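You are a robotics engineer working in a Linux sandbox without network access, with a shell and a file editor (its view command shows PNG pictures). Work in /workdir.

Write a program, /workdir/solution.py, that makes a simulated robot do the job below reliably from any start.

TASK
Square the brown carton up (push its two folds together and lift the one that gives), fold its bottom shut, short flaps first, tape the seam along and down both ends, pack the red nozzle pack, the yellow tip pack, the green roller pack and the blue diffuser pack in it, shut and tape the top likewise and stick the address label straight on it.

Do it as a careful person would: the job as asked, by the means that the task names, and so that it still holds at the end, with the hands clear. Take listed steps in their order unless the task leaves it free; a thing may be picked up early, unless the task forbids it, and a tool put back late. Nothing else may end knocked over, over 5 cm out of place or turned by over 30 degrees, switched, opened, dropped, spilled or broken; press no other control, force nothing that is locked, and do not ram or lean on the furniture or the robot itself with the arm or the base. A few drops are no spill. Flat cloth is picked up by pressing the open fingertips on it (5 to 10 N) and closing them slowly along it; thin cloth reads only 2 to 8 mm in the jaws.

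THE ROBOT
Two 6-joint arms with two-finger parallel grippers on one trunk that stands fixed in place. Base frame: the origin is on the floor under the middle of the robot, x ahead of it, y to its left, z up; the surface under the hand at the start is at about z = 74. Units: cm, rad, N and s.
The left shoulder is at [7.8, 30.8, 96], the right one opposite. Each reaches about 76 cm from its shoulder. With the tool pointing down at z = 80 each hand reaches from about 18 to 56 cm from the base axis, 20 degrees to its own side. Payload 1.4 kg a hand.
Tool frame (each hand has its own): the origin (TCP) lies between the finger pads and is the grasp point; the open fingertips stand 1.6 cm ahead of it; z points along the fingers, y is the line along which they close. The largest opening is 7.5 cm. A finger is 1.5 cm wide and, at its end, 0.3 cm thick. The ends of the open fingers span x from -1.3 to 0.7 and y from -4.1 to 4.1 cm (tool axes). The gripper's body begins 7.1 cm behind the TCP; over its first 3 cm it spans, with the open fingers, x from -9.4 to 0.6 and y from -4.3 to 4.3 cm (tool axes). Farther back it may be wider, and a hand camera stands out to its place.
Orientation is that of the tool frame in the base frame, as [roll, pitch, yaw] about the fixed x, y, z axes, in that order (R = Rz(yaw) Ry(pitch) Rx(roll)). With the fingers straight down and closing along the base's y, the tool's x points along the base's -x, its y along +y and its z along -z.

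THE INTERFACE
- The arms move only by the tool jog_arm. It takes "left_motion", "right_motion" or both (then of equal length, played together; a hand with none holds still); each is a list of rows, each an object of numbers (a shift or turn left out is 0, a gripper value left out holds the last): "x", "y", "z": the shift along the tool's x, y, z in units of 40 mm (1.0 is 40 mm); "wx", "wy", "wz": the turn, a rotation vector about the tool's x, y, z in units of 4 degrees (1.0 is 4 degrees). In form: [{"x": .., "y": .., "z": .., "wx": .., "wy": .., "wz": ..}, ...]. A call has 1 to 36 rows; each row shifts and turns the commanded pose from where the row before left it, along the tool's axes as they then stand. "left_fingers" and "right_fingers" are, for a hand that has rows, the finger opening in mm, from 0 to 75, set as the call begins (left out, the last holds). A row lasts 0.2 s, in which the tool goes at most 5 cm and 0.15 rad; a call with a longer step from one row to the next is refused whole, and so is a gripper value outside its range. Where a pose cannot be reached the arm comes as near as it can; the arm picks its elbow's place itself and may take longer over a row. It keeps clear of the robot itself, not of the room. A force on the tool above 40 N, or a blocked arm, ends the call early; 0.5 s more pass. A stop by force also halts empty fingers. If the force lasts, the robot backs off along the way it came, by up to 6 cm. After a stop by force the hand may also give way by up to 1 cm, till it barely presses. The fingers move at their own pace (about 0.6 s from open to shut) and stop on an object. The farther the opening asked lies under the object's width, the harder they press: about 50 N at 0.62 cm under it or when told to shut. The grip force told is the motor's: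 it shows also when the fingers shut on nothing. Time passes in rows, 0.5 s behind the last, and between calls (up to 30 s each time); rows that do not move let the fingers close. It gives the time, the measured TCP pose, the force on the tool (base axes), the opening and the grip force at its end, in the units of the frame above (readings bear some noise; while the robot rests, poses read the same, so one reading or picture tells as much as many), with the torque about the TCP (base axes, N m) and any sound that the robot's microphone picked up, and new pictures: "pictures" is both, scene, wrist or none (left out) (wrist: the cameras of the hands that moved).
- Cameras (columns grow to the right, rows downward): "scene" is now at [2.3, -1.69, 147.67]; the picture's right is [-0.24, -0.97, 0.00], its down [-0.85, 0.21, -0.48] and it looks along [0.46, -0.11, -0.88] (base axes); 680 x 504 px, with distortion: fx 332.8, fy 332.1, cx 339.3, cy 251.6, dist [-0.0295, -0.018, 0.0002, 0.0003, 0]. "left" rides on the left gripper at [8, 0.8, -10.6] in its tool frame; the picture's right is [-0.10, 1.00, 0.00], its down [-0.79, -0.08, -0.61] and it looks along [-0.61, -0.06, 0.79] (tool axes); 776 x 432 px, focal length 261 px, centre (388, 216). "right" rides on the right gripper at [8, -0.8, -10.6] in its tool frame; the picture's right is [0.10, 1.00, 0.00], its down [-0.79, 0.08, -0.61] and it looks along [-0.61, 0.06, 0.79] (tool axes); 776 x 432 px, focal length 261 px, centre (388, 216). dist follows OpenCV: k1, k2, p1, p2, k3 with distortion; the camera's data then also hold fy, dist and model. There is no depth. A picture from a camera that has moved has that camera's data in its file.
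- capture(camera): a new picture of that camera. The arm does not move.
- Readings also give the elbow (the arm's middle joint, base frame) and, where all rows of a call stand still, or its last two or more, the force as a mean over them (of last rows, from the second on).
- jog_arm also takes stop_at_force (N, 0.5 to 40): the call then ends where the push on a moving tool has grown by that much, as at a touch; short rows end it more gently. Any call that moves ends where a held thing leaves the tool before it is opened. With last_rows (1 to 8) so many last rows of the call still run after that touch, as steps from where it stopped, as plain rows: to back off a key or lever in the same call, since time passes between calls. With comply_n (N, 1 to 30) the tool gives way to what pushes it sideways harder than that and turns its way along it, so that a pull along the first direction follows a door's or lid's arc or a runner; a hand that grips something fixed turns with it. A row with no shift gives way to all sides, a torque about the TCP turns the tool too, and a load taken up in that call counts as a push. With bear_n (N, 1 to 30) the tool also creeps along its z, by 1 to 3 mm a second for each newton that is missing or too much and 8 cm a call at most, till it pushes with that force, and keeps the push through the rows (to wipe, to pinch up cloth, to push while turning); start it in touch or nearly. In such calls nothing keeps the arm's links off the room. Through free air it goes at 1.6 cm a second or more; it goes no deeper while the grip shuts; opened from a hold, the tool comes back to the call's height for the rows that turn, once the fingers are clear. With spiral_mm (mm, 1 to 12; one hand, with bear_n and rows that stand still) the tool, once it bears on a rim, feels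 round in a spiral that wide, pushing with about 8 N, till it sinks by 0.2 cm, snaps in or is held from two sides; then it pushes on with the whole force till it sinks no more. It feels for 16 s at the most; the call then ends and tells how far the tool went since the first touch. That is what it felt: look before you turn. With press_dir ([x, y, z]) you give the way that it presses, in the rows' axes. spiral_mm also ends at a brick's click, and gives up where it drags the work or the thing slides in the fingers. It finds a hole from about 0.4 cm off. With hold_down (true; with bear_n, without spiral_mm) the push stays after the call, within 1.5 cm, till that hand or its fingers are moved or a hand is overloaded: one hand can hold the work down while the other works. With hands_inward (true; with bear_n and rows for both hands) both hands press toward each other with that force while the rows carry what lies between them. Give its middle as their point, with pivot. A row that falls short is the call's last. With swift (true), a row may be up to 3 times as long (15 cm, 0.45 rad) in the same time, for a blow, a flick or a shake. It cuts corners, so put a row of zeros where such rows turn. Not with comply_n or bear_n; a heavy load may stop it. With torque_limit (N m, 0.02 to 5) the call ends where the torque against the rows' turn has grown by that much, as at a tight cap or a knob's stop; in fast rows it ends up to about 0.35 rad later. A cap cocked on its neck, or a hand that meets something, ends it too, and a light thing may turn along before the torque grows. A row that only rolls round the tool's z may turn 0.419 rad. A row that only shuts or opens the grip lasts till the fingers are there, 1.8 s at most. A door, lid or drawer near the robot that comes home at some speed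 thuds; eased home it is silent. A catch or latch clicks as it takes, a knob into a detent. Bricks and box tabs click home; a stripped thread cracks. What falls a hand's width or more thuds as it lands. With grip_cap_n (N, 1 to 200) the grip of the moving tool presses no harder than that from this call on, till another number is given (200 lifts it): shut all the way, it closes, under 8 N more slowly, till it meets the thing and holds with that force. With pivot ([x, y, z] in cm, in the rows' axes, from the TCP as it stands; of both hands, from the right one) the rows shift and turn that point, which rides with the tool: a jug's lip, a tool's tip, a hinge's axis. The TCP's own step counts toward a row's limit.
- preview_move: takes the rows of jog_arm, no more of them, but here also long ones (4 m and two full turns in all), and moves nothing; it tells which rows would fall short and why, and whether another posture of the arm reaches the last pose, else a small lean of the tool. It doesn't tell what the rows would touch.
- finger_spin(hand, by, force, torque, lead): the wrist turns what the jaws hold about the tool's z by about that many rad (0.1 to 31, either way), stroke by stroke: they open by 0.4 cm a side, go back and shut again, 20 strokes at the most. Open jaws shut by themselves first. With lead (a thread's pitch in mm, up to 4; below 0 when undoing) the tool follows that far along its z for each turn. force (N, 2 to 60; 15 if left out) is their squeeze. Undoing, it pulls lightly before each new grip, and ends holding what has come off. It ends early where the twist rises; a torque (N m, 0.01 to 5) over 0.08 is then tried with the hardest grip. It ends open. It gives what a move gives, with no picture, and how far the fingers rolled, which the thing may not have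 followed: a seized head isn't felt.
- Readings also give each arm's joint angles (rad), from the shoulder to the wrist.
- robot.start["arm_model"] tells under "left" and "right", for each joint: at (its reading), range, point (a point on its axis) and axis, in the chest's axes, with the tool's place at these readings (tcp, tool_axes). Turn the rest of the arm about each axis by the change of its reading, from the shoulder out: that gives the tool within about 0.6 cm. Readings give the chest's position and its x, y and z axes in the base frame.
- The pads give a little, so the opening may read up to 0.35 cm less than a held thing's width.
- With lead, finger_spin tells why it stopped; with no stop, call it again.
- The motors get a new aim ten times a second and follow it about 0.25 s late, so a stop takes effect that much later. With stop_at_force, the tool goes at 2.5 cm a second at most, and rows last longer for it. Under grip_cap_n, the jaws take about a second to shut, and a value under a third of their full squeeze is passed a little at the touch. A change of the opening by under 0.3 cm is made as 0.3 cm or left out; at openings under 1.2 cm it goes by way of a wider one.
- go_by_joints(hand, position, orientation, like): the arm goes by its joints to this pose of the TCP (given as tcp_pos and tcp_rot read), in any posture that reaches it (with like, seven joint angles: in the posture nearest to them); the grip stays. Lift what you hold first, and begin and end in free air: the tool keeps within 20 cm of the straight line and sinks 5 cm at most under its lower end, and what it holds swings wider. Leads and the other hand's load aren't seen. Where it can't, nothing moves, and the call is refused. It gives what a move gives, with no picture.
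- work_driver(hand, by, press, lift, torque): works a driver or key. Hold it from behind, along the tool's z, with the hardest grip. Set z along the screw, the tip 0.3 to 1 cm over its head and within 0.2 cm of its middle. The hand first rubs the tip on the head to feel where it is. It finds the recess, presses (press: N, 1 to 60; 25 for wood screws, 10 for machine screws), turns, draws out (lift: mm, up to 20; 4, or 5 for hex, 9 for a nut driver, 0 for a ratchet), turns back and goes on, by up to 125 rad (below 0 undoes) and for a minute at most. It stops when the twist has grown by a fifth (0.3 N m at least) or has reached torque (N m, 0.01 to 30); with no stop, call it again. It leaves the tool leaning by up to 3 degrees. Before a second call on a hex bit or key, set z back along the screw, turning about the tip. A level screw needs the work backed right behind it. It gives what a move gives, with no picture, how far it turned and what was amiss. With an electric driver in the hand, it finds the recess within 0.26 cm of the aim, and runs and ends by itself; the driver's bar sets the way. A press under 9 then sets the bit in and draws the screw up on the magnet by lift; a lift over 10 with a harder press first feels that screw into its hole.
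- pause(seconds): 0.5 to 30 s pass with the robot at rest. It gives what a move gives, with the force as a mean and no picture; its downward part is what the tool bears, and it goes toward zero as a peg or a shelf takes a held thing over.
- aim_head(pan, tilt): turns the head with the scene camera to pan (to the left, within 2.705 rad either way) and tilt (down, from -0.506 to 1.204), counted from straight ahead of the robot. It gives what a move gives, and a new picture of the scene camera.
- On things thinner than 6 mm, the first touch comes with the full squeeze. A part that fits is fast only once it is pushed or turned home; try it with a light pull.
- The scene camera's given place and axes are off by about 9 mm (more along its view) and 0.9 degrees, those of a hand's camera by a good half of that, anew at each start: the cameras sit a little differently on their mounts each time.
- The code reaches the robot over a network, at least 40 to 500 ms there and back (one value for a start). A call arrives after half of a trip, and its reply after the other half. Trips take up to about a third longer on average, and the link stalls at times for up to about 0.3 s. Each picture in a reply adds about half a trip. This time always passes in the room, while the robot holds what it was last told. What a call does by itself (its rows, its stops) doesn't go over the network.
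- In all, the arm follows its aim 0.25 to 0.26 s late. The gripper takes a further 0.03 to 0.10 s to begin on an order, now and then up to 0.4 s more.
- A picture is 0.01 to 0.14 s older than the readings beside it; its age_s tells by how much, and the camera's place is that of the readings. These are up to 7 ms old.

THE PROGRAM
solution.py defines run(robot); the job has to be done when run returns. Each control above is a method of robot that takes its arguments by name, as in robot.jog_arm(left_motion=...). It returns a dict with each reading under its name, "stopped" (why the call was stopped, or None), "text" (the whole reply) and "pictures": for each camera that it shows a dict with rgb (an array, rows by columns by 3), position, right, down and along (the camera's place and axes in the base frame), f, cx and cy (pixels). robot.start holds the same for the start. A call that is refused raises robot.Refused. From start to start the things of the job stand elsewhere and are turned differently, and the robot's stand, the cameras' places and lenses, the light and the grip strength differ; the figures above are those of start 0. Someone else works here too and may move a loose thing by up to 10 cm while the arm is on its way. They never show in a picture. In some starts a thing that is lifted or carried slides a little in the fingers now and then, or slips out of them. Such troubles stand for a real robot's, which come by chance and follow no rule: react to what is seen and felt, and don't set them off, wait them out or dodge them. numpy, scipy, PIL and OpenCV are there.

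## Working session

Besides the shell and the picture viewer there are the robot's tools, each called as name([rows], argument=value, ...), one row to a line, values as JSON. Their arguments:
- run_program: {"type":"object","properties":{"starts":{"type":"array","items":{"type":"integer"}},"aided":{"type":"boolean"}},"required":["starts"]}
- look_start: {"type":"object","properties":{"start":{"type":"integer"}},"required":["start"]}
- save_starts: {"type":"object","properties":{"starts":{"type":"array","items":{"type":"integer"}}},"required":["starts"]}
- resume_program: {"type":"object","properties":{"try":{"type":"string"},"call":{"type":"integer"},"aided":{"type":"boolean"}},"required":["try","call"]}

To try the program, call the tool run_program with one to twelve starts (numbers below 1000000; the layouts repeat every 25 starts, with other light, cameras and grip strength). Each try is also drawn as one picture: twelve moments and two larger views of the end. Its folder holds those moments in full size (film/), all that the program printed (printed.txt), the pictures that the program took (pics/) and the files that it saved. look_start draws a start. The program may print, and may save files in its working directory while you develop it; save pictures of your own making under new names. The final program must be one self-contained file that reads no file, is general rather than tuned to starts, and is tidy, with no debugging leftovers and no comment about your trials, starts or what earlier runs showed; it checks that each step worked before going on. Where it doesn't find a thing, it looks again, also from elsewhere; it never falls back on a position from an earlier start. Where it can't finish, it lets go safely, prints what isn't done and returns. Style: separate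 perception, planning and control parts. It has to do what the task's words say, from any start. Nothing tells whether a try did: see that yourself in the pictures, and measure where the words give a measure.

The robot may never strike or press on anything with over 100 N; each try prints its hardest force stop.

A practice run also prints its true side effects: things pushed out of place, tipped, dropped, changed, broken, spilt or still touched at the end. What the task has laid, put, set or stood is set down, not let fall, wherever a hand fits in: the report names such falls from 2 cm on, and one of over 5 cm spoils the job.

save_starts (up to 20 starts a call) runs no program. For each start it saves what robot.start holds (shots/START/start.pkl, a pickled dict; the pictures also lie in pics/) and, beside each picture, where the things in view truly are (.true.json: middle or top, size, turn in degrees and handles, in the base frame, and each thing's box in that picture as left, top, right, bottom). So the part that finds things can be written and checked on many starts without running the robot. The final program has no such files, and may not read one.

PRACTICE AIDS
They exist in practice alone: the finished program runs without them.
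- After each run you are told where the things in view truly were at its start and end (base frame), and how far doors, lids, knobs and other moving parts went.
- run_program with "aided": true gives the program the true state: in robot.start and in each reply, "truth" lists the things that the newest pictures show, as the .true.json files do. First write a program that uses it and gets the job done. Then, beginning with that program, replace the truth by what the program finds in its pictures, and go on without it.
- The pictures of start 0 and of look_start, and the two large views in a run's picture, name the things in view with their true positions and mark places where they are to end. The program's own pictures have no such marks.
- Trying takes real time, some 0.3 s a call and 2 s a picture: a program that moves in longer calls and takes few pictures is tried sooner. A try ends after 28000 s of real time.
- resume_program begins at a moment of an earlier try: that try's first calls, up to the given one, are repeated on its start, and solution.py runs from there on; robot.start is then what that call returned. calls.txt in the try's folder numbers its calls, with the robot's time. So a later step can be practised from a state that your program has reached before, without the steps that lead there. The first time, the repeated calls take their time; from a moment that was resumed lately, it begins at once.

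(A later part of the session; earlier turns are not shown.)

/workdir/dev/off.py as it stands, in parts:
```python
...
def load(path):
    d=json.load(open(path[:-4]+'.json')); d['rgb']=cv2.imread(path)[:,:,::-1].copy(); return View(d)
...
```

```bash
cd /workdir; for s in 2 6 16 21; do echo "== $s"; grep -n "" runs/083_start$s/trace.txt | awk '/STEP 2/{f=1} f' | grep -v "PIC$" | sed -e 's/^[0-9]*://; s/move<//; s/<roll_box<stand_bottom_up//; s/<fold//g' | grep -v "find_\(gun\|label\|pack\)" | head -24 | cut -c1-190; done
```

```text
== 2
=== STEP 2 standing it bottom up at call 47
--- attempt stand_bottom_up at call 47
    find_carton  [42.9 -9.8  3.4 92.6] misfit 0.01 seen 0.96
#49 125 travel<approach<squeeze_along L[38. 5.8 82.4] F[1 0 -1] g0.0 R[39.7 -24.9 82.9] F[0 0 -2] g0.0
#50 126 settle<approach<squeeze_along L[38.1 5.8 83. ] F[0 -1 0] g0.0
    find_carton  [42.9 -9.6  3.6 91.6] misfit 0.01 seen 0.96
#52 128 squeeze_along L[38. 2.2 83.4] F[2 3 -1] g0.0 R[39.2 -21.6 82.8] F[1 -4 -2] g0.0
#53 136 squeeze_along L[43.1 8.9 91.1] F[4 4 1] g0.0 R[42.6 -15. 91.6] F[-5 -3 0] g0.0 | C=[34.9 -2.7 90.9],-100,t110 | th=100
#54 137 squeeze_along L[44.1 8.9 90.2] F[-5 1 0] g0.0 R[43.6 -15.2 90.9] F[-4 -2 1] g0.0 | C=[35.8 -2.8 91.6],-101,t114
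#55 138 squeeze_along L[44.1 12.2 90.3] F[-4 -1 0] g0.0 R[44.2 -18.3 90.5] F[-5 0 -1] g0.0 | C=[28.2 1.2 86.6],-109,t90 | th=93
    find_carton  [ 36.4  -1.5 -17.6  -3.2  31.8   5.3  13.1] misfit 0.02 seen 0.98
    top_face  open
=== STEP 3 folding its bottom shut at call 57
--- attempt fold_flap at call 57
#58 144 travel<approach<squeeze_along L[41. 13. 86.9] F[1 0 0] g0.0 R[32. -16.1 87.3] F[-4 1 1] g0.0
#59 145 settle<approach<squeeze_along L[41.2 13.1 87.1] F[-5 0 0] g0.0
#60 145 settle<approach<squeeze_along R[32. -16.2 87.1] F[-4 1 1] g0.0
    find_carton  [ 36.   -1.4 -18.9  -3.3   6.    1.5   5.5] misfit 0.02 seen 0.97
#62 148 squeeze_along<shift_box_flap L[40. 9.8 87.4] F[4 4 0] g0.0 R[33. -13.2 87.6] F[-2 -4 -1] g0.0
#63 151 squeeze_along<shift_box_flap L[43.9 9. 87.4] F[2 6 1] g0.0 R[43.7 -15.1 87.7] F[-4 -6 0] g0.0 | C=[34.8 -2.5 86.6],-94,t90
#64 152 squeeze_along<shift_box_flap L[43.9 12.2 87. ] F[4 0 -1] g0.0 R[44.4 -18.3 87.4] F[-6 1 1] g0.0
    find_carton  [43.  -2.8 -2.  -1.  -0.7  1.4  8.4] misfit 0.02 seen 0.97
#66 158 travel<approach_flap L[43.4 12.6 97.8] F[1 0 0] g0.0 R[42.4 -18.4 90.7] F[-2 -2 0] g0.0
    find_carton  [43.  -2.8 -1.9 -0.8 -0.2  1.4  1.3] misfit 0.02 seen 0.98
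== 6
=== STEP 2 standing it bottom up at call 61
--- attempt stand_bottom_up at call 61
    find_carton  [ 43.9 -10.7  -1.9  90.7] misfit 0.02 seen 0.96
#63 148 travel<approach<squeeze_along L[40.6 5.1 82.3] F[1 0 0] g0.0 R[39.3 -25.9 82.7] F[0 -2 2] g0.0
#64 149 settle<approach<squeeze_along L[40.6 5. 82.7] F[1 0 -1] g0.0
    find_carton  [ 43.9 -10.6  -2.   90.2] misfit 0.02 seen 0.97
#66 151 squeeze_along L[40.4 1.8 83.2] F[0 4 0] g0.0 R[39.2 -22.8 82.8] F[0 -5 -3] g0.0
#67 159 squeeze_along L[43.2 9.3 91. ] F[-5 3 -2] g0.0 R[43.1 -15.3 91. ] F[-3 -3 -1] g0.0 | C=[34.5 -3. 86.6],-89,t90
#68 160 squeeze_along L[44.1 9.4 90.3] F[-3 2 0] g0.0 R[44. -15.4 90.7] F[-8 -2 0] g0.0 | C=[34.9 -3. 86.6],-88,t90 | th=86
#69 162 squeeze_along L[44.4 12.4 90.2] F[1 0 0] g0.0 R[44.2 -18.2 90.5] F[-3 0 -1] g0.0
    find_carton  [43.  -2.7  0.6  2.9 -3.9  2.3  2.7] misfit 0.02 seen 0.96
    top_face  open
=== STEP 3 folding its bottom shut at call 71
--- attempt fold_flap at call 71
#72 168 travel<approach_flap L[42.9 12.7 97.9] F[-1 0 -1] g0.0 R[43.2 -18.2 90.5] F[0 -1 0] g0.0
    find_carton  [43.  -2.7  0.5  2.7 -3.7  2.8 -1.1] misfit 0.02 seen 0.96
#74 170 fold_flap L[42.9 10. 98.2] F[4 0 2] g0.0 R[43.1 -15.3 90.8] F[-2 0 -1] g0.0 | C=[34.9 -2.5 86.6],-87,t90 | lB=3 | rB=5
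#75 171 fold_flap L[42.9 8.9 97.6] F[-2 2 -1] g0.0 R[43.2 -15.1 90.9] F[0 -2 0] g0.0 | C=[32.4 -2.8 86.6],-74,t90 | th=72
#76 172 fold_flap L[42.8 7.7 97.6] F[-2 4 2] g0.0 R[43.3 -14.7 91. ] F[0 -3 0] g0.0 | C=[32. -1.6 86.6],-69,t90 | th=60
#77 174 fold_flap L[42.8 7.4 96. ] F[1 3 4] g0.0 R[43.3 -14.6 91. ] F[0 -2 1] g0.0 | C=[32.2 -1.2 86.6],-69,t90 | th=56
#78 175 fold_flap L[42.7 6.8 94.8] F[-1 4 0] g0.0 R[43.3 -14.8 91.2] F[4 -3 2] g0.0 | th=52
#79 176 fold_flap L[42.8 6.1 94.3] F[-4 6 3] g0.0 R[43.6 -15.3 91.1] F[2 -3 1] g0.0 | C=[32.6 -1. 86.6],-67,t90 | th=46 | bB=-3
#80 177 fold_flap L[43. 5.3 93.8] F[-3 6 7] g0.0 R[43.7 -15.8 91.1] F[0 -2 1] g0.0 | C=[33.1 -1.1 86.6],-66,t90 | th=41
#81 178 fold_flap L[43.4 5.1 93.8] F[-5 9 10] g0.0 R[43.7 -15.8 91.1] F[0 -2 2] g0.0 | C=[33.6 -1.1 86.6],-66,t90
== 16
=== STEP 2 standing it bottom up at call 68
--- attempt stand_bottom_up at call 68
    find_carton  [46.3 -8.  -3.5 89. ] misfit 0.02 seen 0.97
#70 184 travel<approach<squeeze_along L[43.4 7.6 82.4] F[0 0 0] g0.0 R[41.8 -23.6 82.8] F[0 0 1] g0.0
#71 184 settle<approach<squeeze_along L[43.4 7.5 82.8] F[0 2 -2] g0.0 R[41.5 -23.3 82.8] F[2 -2 0] g0.0
    find_carton  [46.3 -8.  -3.4 88.6] misfit 0.01 seen 0.97
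#73 187 squeeze_along L[43. 4.3 82.9] F[-1 5 1] g0.0 R[41.8 -20.4 83. ] F[0 -5 2] g0.0
#74 195 squeeze_along L[44.8 12.2 91.2] F[-8 2 0] g0.0 R[45.3 -12.6 91.2] F[-8 -2 -1] g0.0 | C=[37.1 -0.5 86.7],-86,t89
#75 196 squeeze_along L[46.9 12.3 90.5] F[-8 1 -1] g0.0 R[47.3 -12.6 90.4] F[-8 0 -1] g0.0 | C=[38.7 -0.5 86.6],-85,t90 | th=86
#76 198 squeeze_along L[47.2 15.3 90.2] F[-1 -1 0] g0.0 R[47.3 -15.5 90.4] F[-4 0 0] g0.0
    find_carton  [46.4  0.3  4.8  2.1 -3.8  1.3 -3.4] misfit 0.03 seen 0.98
    top_face  open
=== STEP 3 folding its bottom shut at call 78
--- attempt fold_flap at call 78
#79 205 travel<approach_flap L[45.2 15.6 97.9] F[5 -1 2] g0.0 R[47.9 -15.3 90.6] F[3 0 0] g0.0
    find_carton  [46.4  0.3  5.1  2.4 -4.7  1.1 -1.9] misfit 0.03 seen 0.98
#81 207 fold_flap L[45.4 12.8 98.1] F[-4 2 -1] g0.0 R[47.8 -12.4 91. ] F[3 -2 1] g0.0 | C=[38.4 0.1 86.6],-83,t90 | lB=4 | rB=5
#82 209 fold_flap L[45.3 11.8 97.7] F[-2 4 0] g0.0 R[47.8 -12.1 91. ] F[1 -2 1] g0.0 | C=[37.9 -0.3 86.6],-79,t90 | lB=11
#83 210 fold_flap L[45.2 10.5 96.9] F[-2 3 0] g0.0 R[47.8 -11.7 91.2] F[7 -2 2] g0.0 | C=[35.2 0.1 86.6],-64,t90 | lB=6 | th=62
#84 211 fold_flap L[45.4 10.5 96.4] F[-2 3 2] g0.0 R[47.9 -11.7 91.1] F[2 -2 2] g0.0
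#85 212 fold_flap L[45.6 9.7 95. ] F[-2 5 3] g0.0 R[48. -12. 91.2] F[2 -2 1] g0.0 | C=[35.3 0.6 86.6],-63,t90 | rB=8 | th=54
#86 214 fold_flap L[45.8 8.7 94.7] F[-6 7 4] g0.0 R[48.3 -12.7 91.2] F[4 -2 2] g0.0 | lB=2 | th=48 | bB=-4
#87 215 fold_flap L[46. 8.1 94.1] F[-7 8 8] g0.0 R[48.4 -13.1 91.3] F[2 -3 1] g0.0 | C=[36.1 0.9 86.6],-62,t90 | th=42
#88 217 fold_flap L[46.5 7.6 93. ] F[-3 6 10] g0.0 R[48.5 -13.2 91.2] F[3 -3 2] g0.0 | C=[37.5 1.6 86.6],-61,t90 | th=34
== 21
=== STEP 2 standing it bottom up at call 76
--- attempt stand_bottom_up at call 76
    find_carton  [ 43.2 -10.3   3.6  91.4] misfit 0.01 seen 0.97
#78 188 travel<approach<squeeze_along L[38.2 5.1 82.7] F[0 0 -1] g0.0 R[40.1 -25.9 83. ] F[0 0 3] g0.0
#79 188 settle<approach<squeeze_along R[40.1 -25.6 82.7] F[-1 2 3] g0.0
    find_carton  [ 43.2 -10.3   3.7  91.4] misfit 0.01 seen 0.97
#81 191 squeeze_along L[38.5 1.7 83.4] F[-1 4 3] g0.0 R[39.7 -22.4 83. ] F[0 -6 -1] g0.0
#82 199 squeeze_along L[43.2 9.1 91. ] F[-2 3 1] g0.0 R[43.3 -15.2 91.3] F[-4 -3 0] g0.0 | C=[35. -2.9 88.2],-93,t95
#83 200 squeeze_along L[44.2 9.2 90.4] F[7 0 0] g0.0 R[44.2 -15.2 90.7] F[0 -1 1] g0.0 | C=[36. -3. 86.6],-93,t90
#84 201 squeeze_along L[44.2 12.3 90.2] F[-1 0 0] g0.0 R[44.4 -18.3 90.5] F[0 2 -1] g0.0
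    find_carton  [44.1 -3.1 -1.3 -0.3 -1.   1.7 -0. ] misfit 0.02 seen 0.97
    top_face  open
=== STEP 3 folding its bottom shut at call 86
--- attempt fold_flap at call 86
#87 210 travel<approach_flap L[44.3 12.2 97.9] F[3 0 2] g0.0 R[43.6 -20.5 92.6] F[-4 1 -1] g0.0
#88 211 travel<approach_flap L[44.4 12.2 97.9] F[3 0 0] g0.0 R[43.8 -18.9 90.9] F[-5 0 -1] g0.0
#89 212 settle<approach_flap R[43.9 -18.5 90.8] F[1 0 1] g0.0
    find_carton  [44.1 -3.2 -1.3 -1.1  0.2  1.6 -1.4] misfit 0.01 seen 0.97
#91 214 fold_flap L[44.2 9.2 98.4] F[-1 2 -1] g0.0 R[43.8 -15.7 91.1] F[-3 -1 0] g0.0 | C=[35.9 -2.6 86.6],-93,t90 | rB=3
#92 216 fold_flap L[44.2 8.3 97.8] F[0 4 1] g0.0 R[43.9 -15.4 91.2] F[-1 -3 0] g0.0 | lB=10
#93 217 fold_flap L[44.3 8.1 96.8] F[3 4 3] g0.0 R[43.9 -15.4 91.2] F[-1 -4 0] g0.0 | lB=13
#94 218 fold_flap L[44.4 8.1 95.6] F[1 7 2] g0.0 R[43.9 -15.5 91.2] F[-1 -4 1] g0.0
#95 219 fold_flap L[44.4 7. 94.5] F[-5 12 0] g0.0 R[44. -16.7 91. ] F[1 -6 2] g0.0 | C=[36.1 -3.8 86.6],-92,t90 | rB=9
#96 221 fold_flap L[44.2 5.4 94. ] F[-3 12 2] g0.0 R[44.4 -17.9 91. ] F[-3 -8 2] g0.0 | C=[35.6 -4.9 86.6],-88,t90 | lB=17 | rB=12 | th=83
```

```bash
cd /workdir; grep -n "def fold_short_flaps" -A32 src_bak1/e_job.py | cut -c1-200; grep -n "def short_flap_pose" -B3 -A16 src_bak1/c_poses.py | cut -c1-200; for s in 1 2 3 5; do echo "== $s"; grep "short_flaps" runs/075_start$s/trace.txt | grep -v "PIC$" | sed -e 's/move<//; s/<fold//g' | head -9 | cut -c1-200; done
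```

```text
334:    def fold_short_flaps(self, top):
335-        arms = self.arms
336-        self.shift_box(self.station, 2.5, 8.0)
337-        box = self.bench.carton
338-
339-        def hands(angle, force=0.0):
340-            return {side: short_flap_pose(side, box, top, angle, force) for side in SIDES}
341-
342-        self.approach(hands(-30))
343-        arms.move(together([hands(angle, 3.5 * min(angle / 50, 1)) for angle in (0, 20, 40, 60, 80, 100, 120, OVERFOLD)]), step=1.2)
344-        arms.settle(hands(OVERFOLD))
345-        folded = all(norm(arms.pose(side).p - goal.p) < 1.5 for side, goal in hands(OVERFOLD).items())
346-        arms.pause(15.0)
347-        arms.move(together([hands(angle) for angle in (120, 100, 80, 60, 30, -10)]), step=1.6, turn=5.0)
348-        angles = self.see_carton(standing_form(top, 90.0))
349-        expect(folded and min(angles[:2]) > 45.0, "a short flap is not folded")
350-
351-    def fold_long_flap(self, side, top):
352-        arms, box = self.arms, self.bench.carton
353-        start = long_flap_poses(side, box, top, 0, 0.0, 2.5)
354-        self.approach(start)
355-        first = 0.7 * INWARD[side]
356-        steps = ((0, 2.0), (15, 6.0 - first), (30, 7.2 - first), (45, 8.0), (60, 8.0), (75, 8.0), (90, 10.0))
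357-        arms.move(together([long_flap_poses(side, box, top, angle, force) for angle, force in steps]), step=0.8)
358-        down = arms.point(side)[2] < TABLE + top + 2.0
359-        arms.pause(6.0)
360-        away = [long_flap_poses(side, box, top, angle, 0.0, back)[side] for angle, back in ((75, 0), (55, 0), (35, 0), (25, 2.0))]
361-        arms.move({side: away, other(side): start[other(side)]}, step=1.5)
362-        angles = self.see_carton(standing_form(top, 90.0, 53.0 * (side == "left"), 53.0))
363-        expect(down and angles[3] > 30.0, "a long flap is not folded")
364-
365-    def fold(self, top):
366-        self.attempt(self.fold_short_flaps, top)
163-OVERFOLD = 143.0
164-
165-
166:def short_flap_pose(side, box, top, angle, force=0.0):
167-    """A shut hand that folds the short flap on its side to an angle."""
168-    m = INWARD[side]
169-    tip = spot(box, 0, -m * (11.15 - 6.0 * sin(angle) + 0.9 * cos(angle)), top + SHORT_HINGE + 6.0 * cos(angle) + 0.4 * sin(angle))
170-    pose = placing(tip, box.R @ pointing(np.interp(angle, (60, 130), (40, 24)), m * 90))
171-    return bearing(side, pose, (tip, box.R @ vec(0, m * cos(angle), -sin(angle)) * force))
172-
173-
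174-def long_flap_poses(side, box, top, angle, force=0.0, back=0.0):
175-    """One hand folds a long flap, the right the far one and the left the near one, while the other braces the box."""
176-    m, hinge = INWARD[side], top + LONG_HINGE
177-    radius, way = np.interp(angle, (45, 90), (5.6, 5.0)), np.interp(angle, (0, 15, 75, 90), (10, 12, 68, 90))
178-    tip = spot(box, m * (7.7 - radius * sin(angle) + 0.5 * cos(angle) + back * (1 + 0.2 * m)), 0.5 * m,
179-               hinge + radius * cos(angle) + 0.3 * sin(angle) + 0.2 * back)
180-    wall, axes = (vec(-8.2, -1.0, -1.5), pointing(55, -35)) if side == "right" else (vec(8.8, 1.0, -2.0), pointing(50, 75))
181-    wall = spot(box, wall[0] - 0.8 * m * back, wall[1], hinge + wall[2])
182-    return {side: bearing(side, placing(tip, box.R @ pointing(45, m * 55)), (tip, box.R @ vec(-m * cos(way), 0, -sin(way)) * force)),
== 1
#68 165 squeeze_along<shift_box_short_flaps L[44.1 8.9 87.3] F[7 7 0] g0.0 R[44.1 -15. 88. ] F[-4 -8 1] g0.0 | C=[36.2 -3. 86.6],-93,t90
#69 167 squeeze_along<shift_box_short_flaps L[43.4 12.1 86.8] F[1 -1 0] g0.0 R[44.3 -18.4 87.4] F[-2 0 0] g0.0
#71 170 travel<approach_short_flaps L[44.1 12.6 97.1] F[-3 1 -2] g0.0 R[44.1 -19.4 97.4] F[3 1 2] g0.0
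#72 171 settle<approach_short_flaps L[44.1 12.7 97.5] F[2 0 0] g0.0
#74 176 fold_short_flaps L[43.8 4.6 88. ] F[4 -4 2] g0.0 R[44.1 -11.1 88.5] F[1 3 2] g0.0 | lB=154 | rB=138 | th=92
#75 176 settle_short_flaps L[43.9 4.6 87.8] F[-3 1 0] g0.0 R[44.1 -11. 87.9] F[-5 1 0] g0.0 | rB=141
#76 177 settle_short_flaps L[44. 4.3 87.9] F[4 -3 2] g0.0 R[44.1 -10.9 88. ] F[-1 1 1] g0.0
#77 178 settle_short_flaps L[44. 4.3 87.9] F[-3 -1 0] g0.0 R[44.2 -10.9 88. ] F[1 0 1] g0.0
#78 193 pause_short_flaps
== 2
#83 197 travel<approach_short_flaps L[44.4 11.2 97.3] F[-2 0 0] g0.0 R[41. -20.4 97.7] F[2 0 0] g0.0
#85 202 fold_short_flaps L[43.1 3.2 87.9] F[0 -3 2] g0.0 R[42. -12.2 88.5] F[1 2 2] g0.0 | lB=156 | rB=145 | th=92
#86 203 settle_short_flaps L[43.2 3.2 87.9] F[2 -3 1] g0.0 R[41.8 -12.1 88.1] F[1 2 2] g0.0
#87 204 settle_short_flaps L[43.2 3.1 87.9] F[-4 -1 -1] g0.0
#88 205 settle_short_flaps L[43.7 3. 88.2] F[6 -5 1] g0.0
#89 220 pause_short_flaps
#90 224 fold_short_flaps L[44.2 9.7 97.8] F[3 0 0] g0.0 R[41. -18.4 98.2] F[0 0 0] g0.0 | lB=92 | rB=90
== 3
#64 183 travel<approach_short_flaps L[42.1 12.5 97.3] F[0 0 -1] g0.0 R[44.1 -19.4 97.4] F[-1 0 0] g0.0
#66 189 fold_short_flaps L[42.1 4.3 87.9] F[-4 0 0] g0.0 R[43.4 -11.3 88.2] F[-1 2 1] g0.0 | C=[35.5 -3.6 86.6],-85,t90 | rB=150 | lB=149 | th=87
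#67 190 settle_short_flaps L[42.6 4.3 88. ] F[-6 0 1] g0.0 R[43.5 -11.2 88. ] F[-2 1 2] g0.0
#68 191 settle_short_flaps L[42.8 4.2 87.9] F[1 -3 2] g0.0 R[43.5 -11.1 88. ] F[0 1 1] g0.0
#69 192 settle_short_flaps L[42.6 4.2 88. ] F[-2 -1 1] g0.0
#70 208 pause_short_flaps
#71 212 fold_short_flaps L[42.4 10.6 98.2] F[2 -1 1] g0.0 R[44. -17.5 98.2] F[-4 1 -2] g0.0 | rB=91 | lB=89
== 5
#59 144 squeeze_along<shift_box_short_flaps L[43.4 7.9 87.3] F[-4 8 -1] g0.0 R[43. -16.2 87.4] F[-4 -8 1] g0.0 | C=[47.4 -2.2 74.2],-87,t0 | th=82
#60 145 squeeze_along<shift_box_short_flaps L[43.3 11.2 86.9] F[1 0 0] g0.0 R[43.2 -19.3 87.4] F[3 0 -1] g0.0
#62 151 travel<approach_short_flaps L[41.9 11.9 97.3] F[0 0 -1] g0.0 R[43.7 -20. 97.5] F[5 0 2] g0.0
#64 156 fold_short_flaps L[42.3 3.2 88.8] F[-1 0 2] g0.0 R[42.9 -12.7 88.6] F[0 0 1] g0.0 | C=[47.5 3.3 74.2],-89,t0 | th=54
#65 157 settle_short_flaps L[42. 4.9 87. ] F[1 -2 2] g0.0 R[43.1 -12. 87.2] F[-1 0 1] g0.0 | C=[47.2 6.9 74.2],-92,t0 | th=44
#66 158 settle_short_flaps L[42.2 4.5 87.6] F[3 -2 0] g0.0 R[43.2 -11.6 87.8] F[5 1 -1] g0.0
#67 159 settle_short_flaps L[42.1 3.5 87.9] F[5 -2 0] g0.0 R[43.1 -11.3 88.1] F[1 0 0] g0.0 | th=48
#68 174 pause_short_flaps
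#69 178 fold_short_flaps L[42.1 10.1 98.2] F[2 -2 1] g0.0 R[43.5 -18.1 98.7] F[-4 0 -1] g0.0 | th=61
```

```bash
cd /workdir; for s in 1 5; do echo "== $s"; grep -n "" runs/083_start$s/trace.txt | awk '/STEP 3/{f=1} f' | grep -v "PIC$" | sed -e 's/^[0-9]*://; s/move<//; s/<roll_box<stand_bottom_up//; s/<fold//g' | grep -v "find_\(gun\|label\|pack\)" | head -22 | cut -c1-190; done
```

```text
== 1
=== STEP 3 folding its bottom shut at call 57
--- attempt fold_flap at call 57
#58 139 travel<approach<squeeze_along L[47.8 11.1 87.2] F[2 0 -1] g0.0 R[41. -18.9 87. ] F[0 0 -1] g0.0
    find_carton  [ 44.3  -3.8 -13.4  -7.1   5.3   3.3   4.4] misfit 0.03 seen 0.96
#60 141 squeeze_along<shift_box_flap L[46.8 7.7 87.4] F[-2 5 0] g0.0 R[41.7 -15.7 87.4] F[3 -5 0] g0.0 | th=92
#61 144 squeeze_along<shift_box_flap L[44.3 8.9 87.3] F[6 6 0] g0.0 R[44.2 -15.1 87.7] F[-3 -7 0] g0.0 | C=[36.2 -2.9 86.6],-92,t90
#62 145 squeeze_along<shift_box_flap L[43.8 12.3 87. ] F[2 0 0] g0.0 R[44.5 -18.3 87.4] F[-7 1 0] g0.0
    find_carton  [44.3 -3.2 -0.  -1.5  0.8  2.3 -4.8] misfit 0.01 seen 0.97
#64 153 travel<approach_flap L[44.3 12.3 97.8] F[0 0 -1] g0.0 R[44.2 -18.6 90.8] F[-6 0 -1] g0.0
    find_carton  [44.2 -3.2 -0.  -1.6  0.9  1.8 -0.7] misfit 0.01 seen 0.97
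#66 154 fold_flap L[44.1 9.3 98.4] F[1 0 1] g0.0 R[44.3 -15.7 90.9] F[0 -2 1] g0.0 | C=[36.1 -2.4 86.6],-91,t90
#67 156 fold_flap L[44.2 8.4 97.9] F[0 4 1] g0.0 R[44.2 -15.5 90.9] F[-1 -4 1] g0.0 | lB=12 | rB=3
#68 157 fold_flap L[44.3 7.9 96.8] F[5 5 4] g0.0 R[44.2 -15.5 91. ] F[-1 -4 0] g0.0 | lB=19
#69 158 fold_flap L[44.2 6.3 96. ] F[-4 5 1] g0.0 R[44.2 -15.5 90.9] F[-1 -3 0] g0.0 | lB=41
#70 159 fold_flap L[44.2 5.5 95.3] F[1 6 4] g0.0 R[44.3 -15.5 90.9] F[-1 -4 0] g0.0 | lB=54
#71 160 fold_flap L[44.2 4.7 94.3] F[-3 6 3] g0.0 R[44.4 -15.6 90.9] F[1 -1 0] g0.0 | lB=73
#72 161 fold_flap L[44.1 3.6 93. ] F[4 2 5] g0.0 R[44.4 -15.8 90.9] F[-5 -1 1] g0.0 | lB=96
#73 162 fold_flap L[44. 2.8 91.4] F[-4 2 1] g0.0 R[44.4 -15.8 90.9] F[-1 -1 0] g0.0 | lB=111
#74 163 fold_flap L[44. 4. 89.7] F[-2 -1 0] g0.0 R[44.4 -15.8 90.9] F[-1 0 0] g0.0 | C=[36.2 3.9 86.6],-90,t90 | lB=68 | th=89
#75 164 fold_flap L[44.4 5.4 89. ] F[1 -1 3] g0.0 R[44.4 -15.8 90.9] F[-1 0 0] g0.0 | C=[36.5 4.6 86.6],-90,t90 | lB=59
#76 165 fold_flap L[44.3 5.2 88.8] F[0 0 1] g0.0 R[44.4 -15.8 90.9] F[0 -1 0] g0.0
#77 179 pause_flap
== 5
=== STEP 3 folding its bottom shut at call 79
--- attempt fold_flap at call 79
#80 199 travel<approach_flap L[42.8 11.5 97.9] F[2 0 1] g0.0 R[42.7 -19.3 90.6] F[2 -1 -1] g0.0
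    find_carton  [42.7 -3.8 -1.1 -2.4  3.1  2.9 -2.2] misfit 0.02 seen 0.97
#82 201 fold_flap L[42.7 8.7 98.3] F[-2 2 0] g0.0 R[42.7 -16.4 90.9] F[-1 -1 0] g0.0 | lB=4 | rB=4
#83 202 fold_flap L[42.6 7.6 97.9] F[3 3 3] g0.0 R[42.7 -16.2 91. ] F[-2 -3 0] g0.0 | lB=14
#84 203 fold_flap L[42.7 7.4 96.9] F[0 6 2] g0.0 R[42.8 -16.2 91. ] F[2 -5 1] g0.0 | lB=18
#85 204 fold_flap L[42.8 6.3 96. ] F[-1 7 3] g0.0 R[42.8 -16.2 91. ] F[-2 -4 1] g0.0 | lB=36
#86 205 fold_flap L[42.8 5.2 95.1] F[1 6 5] g0.0 R[42.8 -16.3 91. ] F[1 -3 2] g0.0 | lB=55
#87 206 fold_flap L[42.8 4.3 94.5] F[-2 8 6] g0.0 R[42.8 -16.6 91. ] F[1 -4 1] g0.0 | C=[35. -3.9 86.6],-92,t90 | lB=66 | rB=7
#88 208 fold_flap L[42.7 2.8 93. ] F[-1 3 4] g0.0 R[42.9 -16.9 90.9] F[0 -2 2] g0.0 | lB=96
#89 208 fold_flap L[42.7 2.1 91.9] F[0 1 5] g0.0 R[42.9 -16.8 91. ] F[0 -2 1] g0.0 | lB=109
#90 210 fold_flap L[42.6 2.5 90.2] F[1 0 2] g0.0 R[42.8 -16.6 90.9] F[-1 -1 0] g0.0 | C=[35.1 0.3 86.6],-93,t90 | lB=104 | rB=1 | th=89
#91 211 fold_flap L[42.5 4.9 88.3] F[1 -1 1] g0.0 R[42.8 -16.6 90.9] F[0 -1 0] g0.0 | C=[35.5 4.5 86.6],-93,t90 | lB=63
#92 212 fold_flap L[42.6 4.7 88.2] F[-2 1 0] g0.0 R[42.8 -16.6 90.9] F[0 0 1] g0.0 | lB=58
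#93 226 pause_flap
#94 229 fold_flap L[42.9 9.7 97.5] F[1 -2 0] g0.0 R[42.7 -19.1 90.8] F[-1 0 0] g0.0
    find_carton  [43.3  4.2 -3.1 88.4 -0.3 -0.6 -1.2] misfit 0.00 seen 0.92
--- attempt fold_flap at call 95
#96 236 travel<approach<squeeze_along L[44.3 19.4 87.3] F[3 1 1] g0.0 R[42.6 -11.2 87.2] F[0 0 0] g0.0
    find_carton  [43.4  3.9 -3.9 90.2  2.1  0.4 -0.8] misfit 0.01 seen 0.97
#98 238 squeeze_along<shift_box_flap L[44.1 16.4 87.2] F[4 5 0] g0.0 R[42.7 -7.9 87.5] F[1 -5 -1] g0.0
```

```bash
cd /workdir; cat > dev/walls.py <<'E'
import sys,pickle,glob,numpy as np
np.set_printoptions(precision=1,suppress=True,linewidth=200)
d=sorted(glob.glob('/workdir/runs/'+sys.argv[1]+'*'),key=len)[0]
L=pickle.load(open(d+'/log.pkl','rb'))
a,b=int(sys.argv[2]),int(sys.argv[3])
for n,name,ch,x,aim in L:
    if a<=n<=b and x.get('truth') and 'left_tcp_pos' in x:
        T={t['name'].replace('brown carton','').strip():t for t in x['truth'] if 'carton' in t['name']}
        s='%d t%.1f L%s R%s'%(n,x['time_s'],np.array(x['left_tcp_pos']),np.array(x['right_tcp_pos']))
        for k in ('left wall','right wall'):
            if k in T: s+=' %s %s th%.0f'%(k[0],np.array(T[k]['centre']),T[k]['now'])
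        for k in T:
            if 'flap' in k and k.split()[0] in('left','right') and abs(T[k]['centre'][2])>80: s+=' %s ax%.0f a%.0f'%(k[0]+k.split()[1][0],np.degrees(np.arctan(T[k]['axis'][1]/T[k]['axis'][0])),T[k]['now'])
        if '' in T: s+=' yaw%.0f'%T['']['yaw']
        print(s)
E
python3 dev/walls.py 083_start0 52 62; python3 dev/walls.py 083_start6 69 78;  python3 dev/walls.py 083_start2 64 74; python3 dev/walls.py 075_start3 60 67; python3 dev/walls.py 075_start2 80 86
```

```text
52 t145.3 L[44.2 12.4 90.1] R[ 44.4 -18.2  90.5] l [42.1  8.  86.6] th85 rb ax-0 a-0 lb ax0 a-0 yaw-85
55 t152.2 L[42.7 12.9 97.8] R[ 44.1 -18.1  90.5] l [42.1  8.  86.6] th85 r [ 44.1 -14.3  86.6] th85 lb ax0 a-0 rb ax-0 a-0 yaw-85
56 t153.2 L[42.7 12.9 98.1] R[ 44.  -18.1  90.5] l [42.1  8.  86.6] th85 r [ 44.1 -14.3  86.6] th85 lb ax0 a-0 rb ax-0 a-0 yaw-85
58 t155.7 L[42.7 10.  98.3] R[ 43.9 -15.   90.8] l [41.9  8.9 86.6] th85 r [ 44.2 -13.4  86.6] th85 lb ax1 a3 rb ax1 a4 yaw-84
59 t157.2 L[42.8  8.7 97.8] R[ 43.9 -14.5  90.9] l [36.   7.6 86.6] th70 r [ 44.2 -13.2  86.6] th70 rb ax2 a5 lb ax2 a6 yaw-68
60 t158.4 L[42.8  8.3 97.5] R[ 44.1 -14.1  91. ] l [35.2  7.5 86.6] th65 r [ 44.5 -12.8  86.6] th65 rb ax-0 a5 lb ax0 a4 yaw-65
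61 t159.9 L[42.7  7.9 95.9] R[ 44.1 -14.1  91. ] l [35.   7.3 86.6] th62 r [ 44.6 -12.8  86.6] th62 rb ax-2 a5 lb ax-2 a4 yaw-64
62 t161.1 L[42.7  7.2 94.9] R[ 44.1 -14.3  91. ] l [34.8  7.  86.6] th58 r [ 44.7 -13.   86.6] th58 rb ax-5 a6 lb ax-5 a4 yaw-63
69 t161.9 L[44.4 12.4 90.2] R[ 44.2 -18.2  90.5] l [42.2  8.  86.6] th86 rb ax-2 a0 lb ax-2 a-0 yaw-88
72 t168.1 L[42.9 12.7 97.9] R[ 43.2 -18.2  90.5] l [42.2  8.  86.6] th86 r [ 43.  -14.3  86.6] th86 lb ax-2 a-0 rb ax-2 a0 yaw-88
74 t170.2 L[42.9 10.  98.2] R[ 43.1 -15.3  90.8] l [42.1  8.5 86.6] th86 r [ 43.  -13.8  86.6] th86 lb ax-1 a3 rb ax-1 a5 yaw-87
75 t171.4 L[42.9  8.9 97.6] R[ 43.2 -15.1  90.9] l [37.   7.8 86.6] th72 r [ 43.2 -13.7  86.6] th72 rb ax-2 a5 lb ax-2 a5 yaw-74
76 t172.4 L[42.8  7.7 97.6] R[ 43.3 -14.7  91. ] l [35.6  7.7 86.6] th60 r [ 43.4 -13.2  86.6] th60 rb ax-9 a5 lb ax-9 a4 yaw-69
77 t173.7 L[42.8  7.4 96. ] R[ 43.3 -14.6  91. ] l [35.8  7.7 86.6] th56 r [ 43.6 -13.3  86.6] th56 rb ax-13 a6 lb ax-13 a4 yaw-69
78 t174.8 L[42.7  6.8 94.8] R[ 43.3 -14.8  91.2] l [35.5  7.2 86.6] th52 r [ 43.8 -13.5  86.6] th52 rb ax-16 a6 lb ax-16 a4 yaw-68
64 t152.3 L[43.9 12.2 87. ] R[ 44.4 -18.3  87.4] l [43.2  8.6 86.6] th93 r [ 41.9 -13.7  86.6] th93 lb ax-1 a0 rb ax-1 a-0 yaw-94
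66 t158.2 L[43.4 12.6 97.8] R[ 42.4 -18.4  90.7] l [43.2  8.6 86.6] th93 r [ 41.9 -13.7  86.6] th93 lb ax-1 a0 rb ax-1 a-0 yaw-94
68 t160.2 L[43.2  9.9 98. ] R[ 42.5 -15.3  91. ] l [43.2  9.3 86.6] th89 r [ 41.9 -13.   86.6] th89 lb ax-4 a4 rb ax-4 a5 yaw-94
69 t161.4 L[43.3  8.7 97.8] R[ 42.6 -14.8  91.2] l [43.1  9.  86.6] th89 r [ 41.9 -13.3  86.6] th89 lb ax-5 a10 rb ax-5 a10 yaw-93
70 t162.4 L[43.3  8.7 96.8] R[ 42.5 -14.8  91.2] l [43.1  9.  86.6] th89 r [ 41.9 -13.4  86.6] th89 lb ax-5 a12 rb ax-5 a10 yaw-93
71 t163.6 L[43.4  8.7 95.5] R[ 42.6 -14.8  91.2] l [42.8  9.  86.6] th88 r [ 41.9 -13.4  86.6] th88 lb ax-5 a14 rb ax-5 a10 yaw-92
72 t164.8 L[42.9  6.3 95.1] R[ 43.  -15.4  91.1] l [36.5  7.8 86.6] th59 r [ 42.1 -13.8  86.6] th59 rb ax-16 a13 lb ax-16 a6 yaw-75
73 t166.0 L[43.2  4.7 95.1] R[ 43.3 -16.2  91.2] l [37.   7.3 86.6] th49 r [ 42.5 -14.3  86.6] th49 rb ax-26 a15 lb ax-26 a6 yaw-75
74 t167.2 L[43.5  4.3 94.8] R[ 43.5 -16.6  91.1] l [37.3  7.  86.6] th46 r [ 42.7 -14.6  86.6] th46 rb ax-29 a16 lb ax-29 a6 yaw-75
60 t171.3 L[41.   6.7 93.7] R[ 42.1 -17.6  93.2] l [40.8  5.8 89.6] th84 lb ax-1 a-0 rb ax-1 a-0 rt ax-1 a-0 lt ax-1 a-0
61 t173.8 L[42.9  7.8 90.5] R[ 43.4 -16.5  89.6] l [42.   6.9 86.6] th84 lb ax-2 a-0 rb ax-2 a-0
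62 t176.1 L[43.4 11.1 89.6] R[ 43.3 -19.5  89.8] l [42.1  7.  86.6] th84 rb ax-2 a-0 lb ax-2 a-0
64 t183.0 L[42.1 12.5 97.3] R[ 44.1 -19.4  97.4] l [42.1  7.  86.6] th84 r [ 43.6 -15.4  86.6] th84 rb ax-2 a-0 lb ax-2 a-0 yaw-86
66 t188.7 L[42.1  4.3 87.9] R[ 43.4 -11.3  88.2] l [42.4  7.8 86.6] th87 r [ 44.1 -14.5  86.6] th87 rb ax2 a150 lb ax2 a149 yaw-85
67 t189.7 L[42.6  4.3 88. ] R[ 43.5 -11.2  88. ] l [42.4  7.8 86.6] th87 r [ 44.1 -14.5  86.6] th87 lb ax2 a149 rb ax2 a150 yaw-85
80 t189.5 L[43.6  8.  90. ] R[ 42.7 -15.9  90. ] l [43.7  7.6 86.9] th98 r [ 40.5 -14.6  86.6] th98 lb ax0 a-0 rb ax-0 a-0 yaw-98
81 t191.3 L[43.2 11.2 89.8] R[ 43.4 -19.5  90. ] l [43.6  7.6 86.6] th97 r [ 40.7 -14.6  86.6] th97 lb ax-1 a-0 rb ax-1 a-0 yaw-97
83 t197.3 L[44.4 11.2 97.3] R[ 41.  -20.4  97.7] l [43.6  7.6 86.6] th97 r [ 40.7 -14.6  86.6] th97 lb ax-1 a-0 rb ax-1 a-0 yaw-97
85 t202.2 L[43.1  3.2 87.9] R[ 42.  -12.2  88.5] l [43.6  6.9 86.6] th92 r [ 40.7 -15.3  86.6] th92 lb ax-6 a156 rb ax-6 a145 yaw-97
86 t202.9 L[43.2  3.2 87.9] R[ 41.8 -12.1  88.1] l [43.6  6.9 86.6] th92 r [ 40.7 -15.3  86.6] th92 lb ax-6 a156 rb ax-6 a147 yaw-97
```

```bash
cd /workdir; for r in 080 081 082; do echo == $r; grep -n "" runs/${r}_start3/trace.txt | awk '/folding its top|experiment/{f=1} f' | grep -v "PIC$" | sed -e 's/^[0-9]*://; s/move<//; s/<fold//g' | grep -v "find_\(gun\|label\|pack\)" | head -22 | cut -c1-210; done
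```

```text
== 080
=== STEP 11 folding its top shut at call 267
--- attempt fold_short_flaps at call 267
#268 746 travel<approach_short_flaps L[43.1 12. 90.2] F[-6 1 0] g0.0 R[44.1 -20.1 90.1] F[-3 1 0] g0.0
#269 747 settle<approach_short_flaps R[44.4 -19.7 90.1] F[-4 0 0] g0.0
    find_carton  [44.1 -3.8  2.9  0.5 -1.5 -0.5  2.1] misfit 0.01 seen 0.98
#271 752 fold_short_flaps L[43.9 4.6 84.9] F[-1 3 20] g0.0 R[43.6 -11.9 80.4] F[0 3 2] g0.0 | C=[51.8 -7.6 79.2],-88,t90 | red=[41.7 -5.9 76.1],-92,t3 | yellow=[48.2 -14.5 76.1],92,t0 | green=[41.2 -13.7 76.3],
#272 754 settle_short_flaps L[43.9 4.5 84.8] F[-4 7 25] g0.0 R[43.7 -11.8 80.4] F[-2 0 1] g0.0
#273 755 settle_short_flaps L[43.8 4.4 84.3] F[-7 11 29] g0.0 R[43.7 -11.6 80.7] F[-2 1 0] g0.0
#274 756 settle_short_flaps L[45.4 1.9 84.2] F[-6 9 30] g0.0 R[44.3 -11.3 80.8] F[-3 0 1] g0.0 | C=[52.9 -10.8 79.2],-92,t90 | red=[42.9 -8.4 76.1],-95,t3 | yellow=[48.9 -17.5 76.1],88,t0 | green=[42. -16.2 76.
#275 772 pause_short_flaps
#276 776 fold_short_flaps L[43.5 10.3 90.7] F[0 0 0] g0.0 R[44.2 -17.9 90.4] F[-1 1 0] g0.0 | rT=70 | lT=10
    find_carton  [ 45.5 -10.4  -2.8 101.4 103.   16.3   3.3] misfit 0.01 seen 0.92
TROUBLE a short flap is not folded @ fold_short_flaps < attempt
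#278 778 free_hands L[43.7 10.3 90.6] F[-5 2 -2] g0.0 R[44.2 -17.9 90.4] F[2 1 -1] g0.0
#279 786 travel<park<free_hands L[20.7 50.2 98.1] F[0 -1 -1] g0.0 R[19.9 -50.2 98. ] F[2 -1 0] g0.0
    find_carton  [ 45.5 -10.1  -2.4  89.9  89.9   0.5   2.9] misfit 0.02 seen 0.96
#282 791 travel<approach<squeeze_along L[46.4 5.2 85.4] F[-6 0 0] g0.0 R[44.6 -25.5 85. ] F[2 -1 0] g0.0
#283 792 settle<approach<squeeze_along L[46.2 5.3 84.7] F[1 0 1] g0.0 R[45.1 -25.6 85. ] F[-6 2 0] g0.0
#284 793 settle<approach<squeeze_along L[46.4 5.2 85. ] F[-2 0 0] g0.0
    find_carton  [ 45.5 -10.2  -2.4  89.8  89.8   1.9   2.9] misfit 0.02 seen 0.96
#286 798 squeeze_along<shift_box_short_flaps L[42.9 7.7 85.1] F[5 7 0] g0.0 R[43.5 -16.5 84.9] F[2 -8 0] g0.0 | C=[50.6 -4.3 79.2],-87,t90 | red=[40.4 -2.9 76.1],-90,t3 | yellow=[47.1 -11.3 76.1],93,t0 | green=
#287 800 squeeze_along<shift_box_short_flaps L[43.1 11.3 84.7] F[0 -1 0] g0.0 R[43.3 -19.4 85.2] F[-2 1 0] g0.0
== 081
=== STEP 0 experiment at call 152
#153 427 experiment | C=[40.1 -14.4 86.6],-33,t90 | red=[63.9 27.3 75.5],-44,t0 | yellow=[41.1 30. 75.4],-179,t0 | green=[51. 27.9 75.6],0,t0 | blue=[45.6 20. 75.5],81,t0 | label=[66.7 5. 81.5],-67,t0 | gun=[51
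#154 428 go<experiment R[48.6 -9.1 113.5] F[2 0 2] g2.2 HEARD rip | gun=[50.7 -11.3 107.7],-73,t85
XX -0.8 -3 3 6.0 [-0.5 -3.6 19.1] 5.925053190912573 rip
#155 430 go<experiment R[47. -8.4 113.5] F[1 0 2] g2.2 | gun=[49.3 -10.7 107.8],-65,t85
XX -1.0 -2 5 6.0 [-0.6 -2.6 19.1] 7.876326454594966 
#156 431 go<experiment R[45.2 -7.8 113.5] F[2 0 3] g2.2 HEARD rip | gun=[47.5 -10.3 107.9],-60,t85
XX -1.2 -1 7 6.0 [-1.4 -1.3 19.1] 9.644799634505283 rip
#157 433 go<experiment R[43.8 -7. 113.5] F[-1 -1 -1] g2.2 | gun=[46.3 -9.6 108. ],-56,t85
XX -1.4 0 9 6.0 [-1.4 -0.7 19.1] 12.592790674131038 
#158 434 go<experiment R[42.1 -6.2 113.5] F[3 1 3] g2.2 | gun=[44.7 -8.9 108.1],-53,t85
XX -1.6 1 11 6.0 [-1.8  0.5 19.2] 14.61540420391595 
#159 436 go<experiment R[40.6 -5.1 113.5] F[2 -1 2] g2.2 | gun=[43.4 -7.9 108.1],-52,t84
XX -1.8 2 13 6.0 [-1.7  1.7 19.2] 16.389405735806882 
#160 437 go<experiment R[39.1 -4.4 113.4] F[0 1 2] g2.2 | gun=[42. -7.4 108.1],-50,t84
XX -2.0 3 15 6.0 [-2.1  2.5 19.1] 18.59666855951093 
#161 439 go<experiment R[37.5 -3.5 113.2] F[3 1 1] g2.2 | gun=[40.5 -6.7 108.1],-49,t84
XX -2.2 4 17 6.0 [-2.4  3.6 19.1] 20.638759097335843 
#162 440 go<experiment R[36.3 -2.5 113.1] F[2 0 1] g2.2 | gun=[39.4 -5.7 108.1],-47,t84
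XX -2.2 5 19 6.0 [-2.   4.4 19.1] 23.193990884068395 
#163 442 go<experiment R[35. -1.1 112.8] F[-1 -2 0] g2.2 | gun=[38.3 -4.5 108. ],-46,t85
XX -1.5 6 21 6.0 [-1.6  5.5 19.1] 25.33367112229783 
== 082
=== STEP 0 experiment at call 136
#137 394 experiment | C=[40.1 -14.4 86.6],-33,t90 | red=[63.9 27.3 75.5],-44,t0 | yellow=[41.1 30. 75.4],-179,t0 | green=[51. 27.9 75.6],0,t0 | blue=[45.6 20. 75.5],81,t0 | label=[66.7 5. 81.5],-67,t0 | lB=90 |
#138 396 go<_go<tape_first_end R[62.1 -17.9 106.4] F[3 0 -3] g2.2 | gun=[63.3 -19.1 100. ],177,t85
#139 398 picture<scene<_go<tape_first_end PIC | label feeder=[69.1 6. 77.7],-67,t0
XX (-14.549999999999999, 12.850000000000001, -10) [ -0.2 -15.   12.8] -8.193316321308297
#140 399 go<_go<tape_first_end R[62.1 -17.6 106.4] F[4 -1 -3] g2.2
XX (-14.549999999999999, 12.850000000000001, -10) [  0.  -14.8  12.9] -8.168120073113332
#142 403 go<_go<tape_first_end R[60. -16.2 106.3] F[10 -3 -3] g2.2 HEARD rip | gun=[61.3 -17.6 100. ],174,t85
XX (-12.549999999999999, 12.850000000000001, -10, (5.0, 0.0)) [ -0.1 -12.3  12.9] -9.02531712662808
#144 405 go<_go<tape_first_end R[59.6 -16. 106.5] F[7 -4 -3] g2.2
XX (-12.549999999999999, 12.850000000000001, -10, (5.0, 0.0)) [  0.  -12.3  12.9] -7.683694511546999
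#146 407 go<_go<tape_first_end R[59.6 -15.7 108.5] F[2 -3 -5] g2.2 HEARD rip | gun=[61. -17.3 102.2],179,t85
XX (-12.549999999999999, 15.150000000000002, -10, (4.0, 0.0)) [  0.  -12.3  14.9] -7.3647207440381495
#148 409 go<_go<tape_first_end R[59.6 -15.8 110.5] F[4 -3 -5] g2.2 HEARD rip | gun=[61. -17.3 104.2],179,t86
XX (-12.549999999999999, 17.150000000000002, -10, (4.0, 0.0)) [  0.1 -12.4  16.8] -6.856199860427253
#150 411 go<_go<tape_first_end R[59.4 -15.7 111.6] F[10 -3 -1] g2.2 | gun=[60.8 -17.2 105.3],179,t86
XX (-12.549999999999999, np.float64(17.85), -10, (3.5, 0.0)) [  0.2 -12.1  18. ] -7.175118446908976
#152 413 go<_go<tape_first_end R[58.8 -15.4 112.3] F[1 -1 -1] g2.2 | gun=[60.1 -16.6 106.1],170,t86
XX (-12.549999999999999, np.float64(18.25), -10, (3.5, 0.0)) [  0.4 -10.7  19. ] -9.157811708880375
#154 415 go<_go<roll R[57.1 -14.7 112.4] F[-3 0 0] g2.2 HEARD rip | gun=[58.1 -15.8 106.3],177,t85
XX (-10.0, 19.05, -10, (0.0, -6.0)) [-0.2 -8.6 19.2] -9.022297916560555
#156 417 go<_go<roll R[55. -13.3 112.9] F[4 -1 4] g2.2 | gun=[56.4 -14.9 106.9],-163,t85
```

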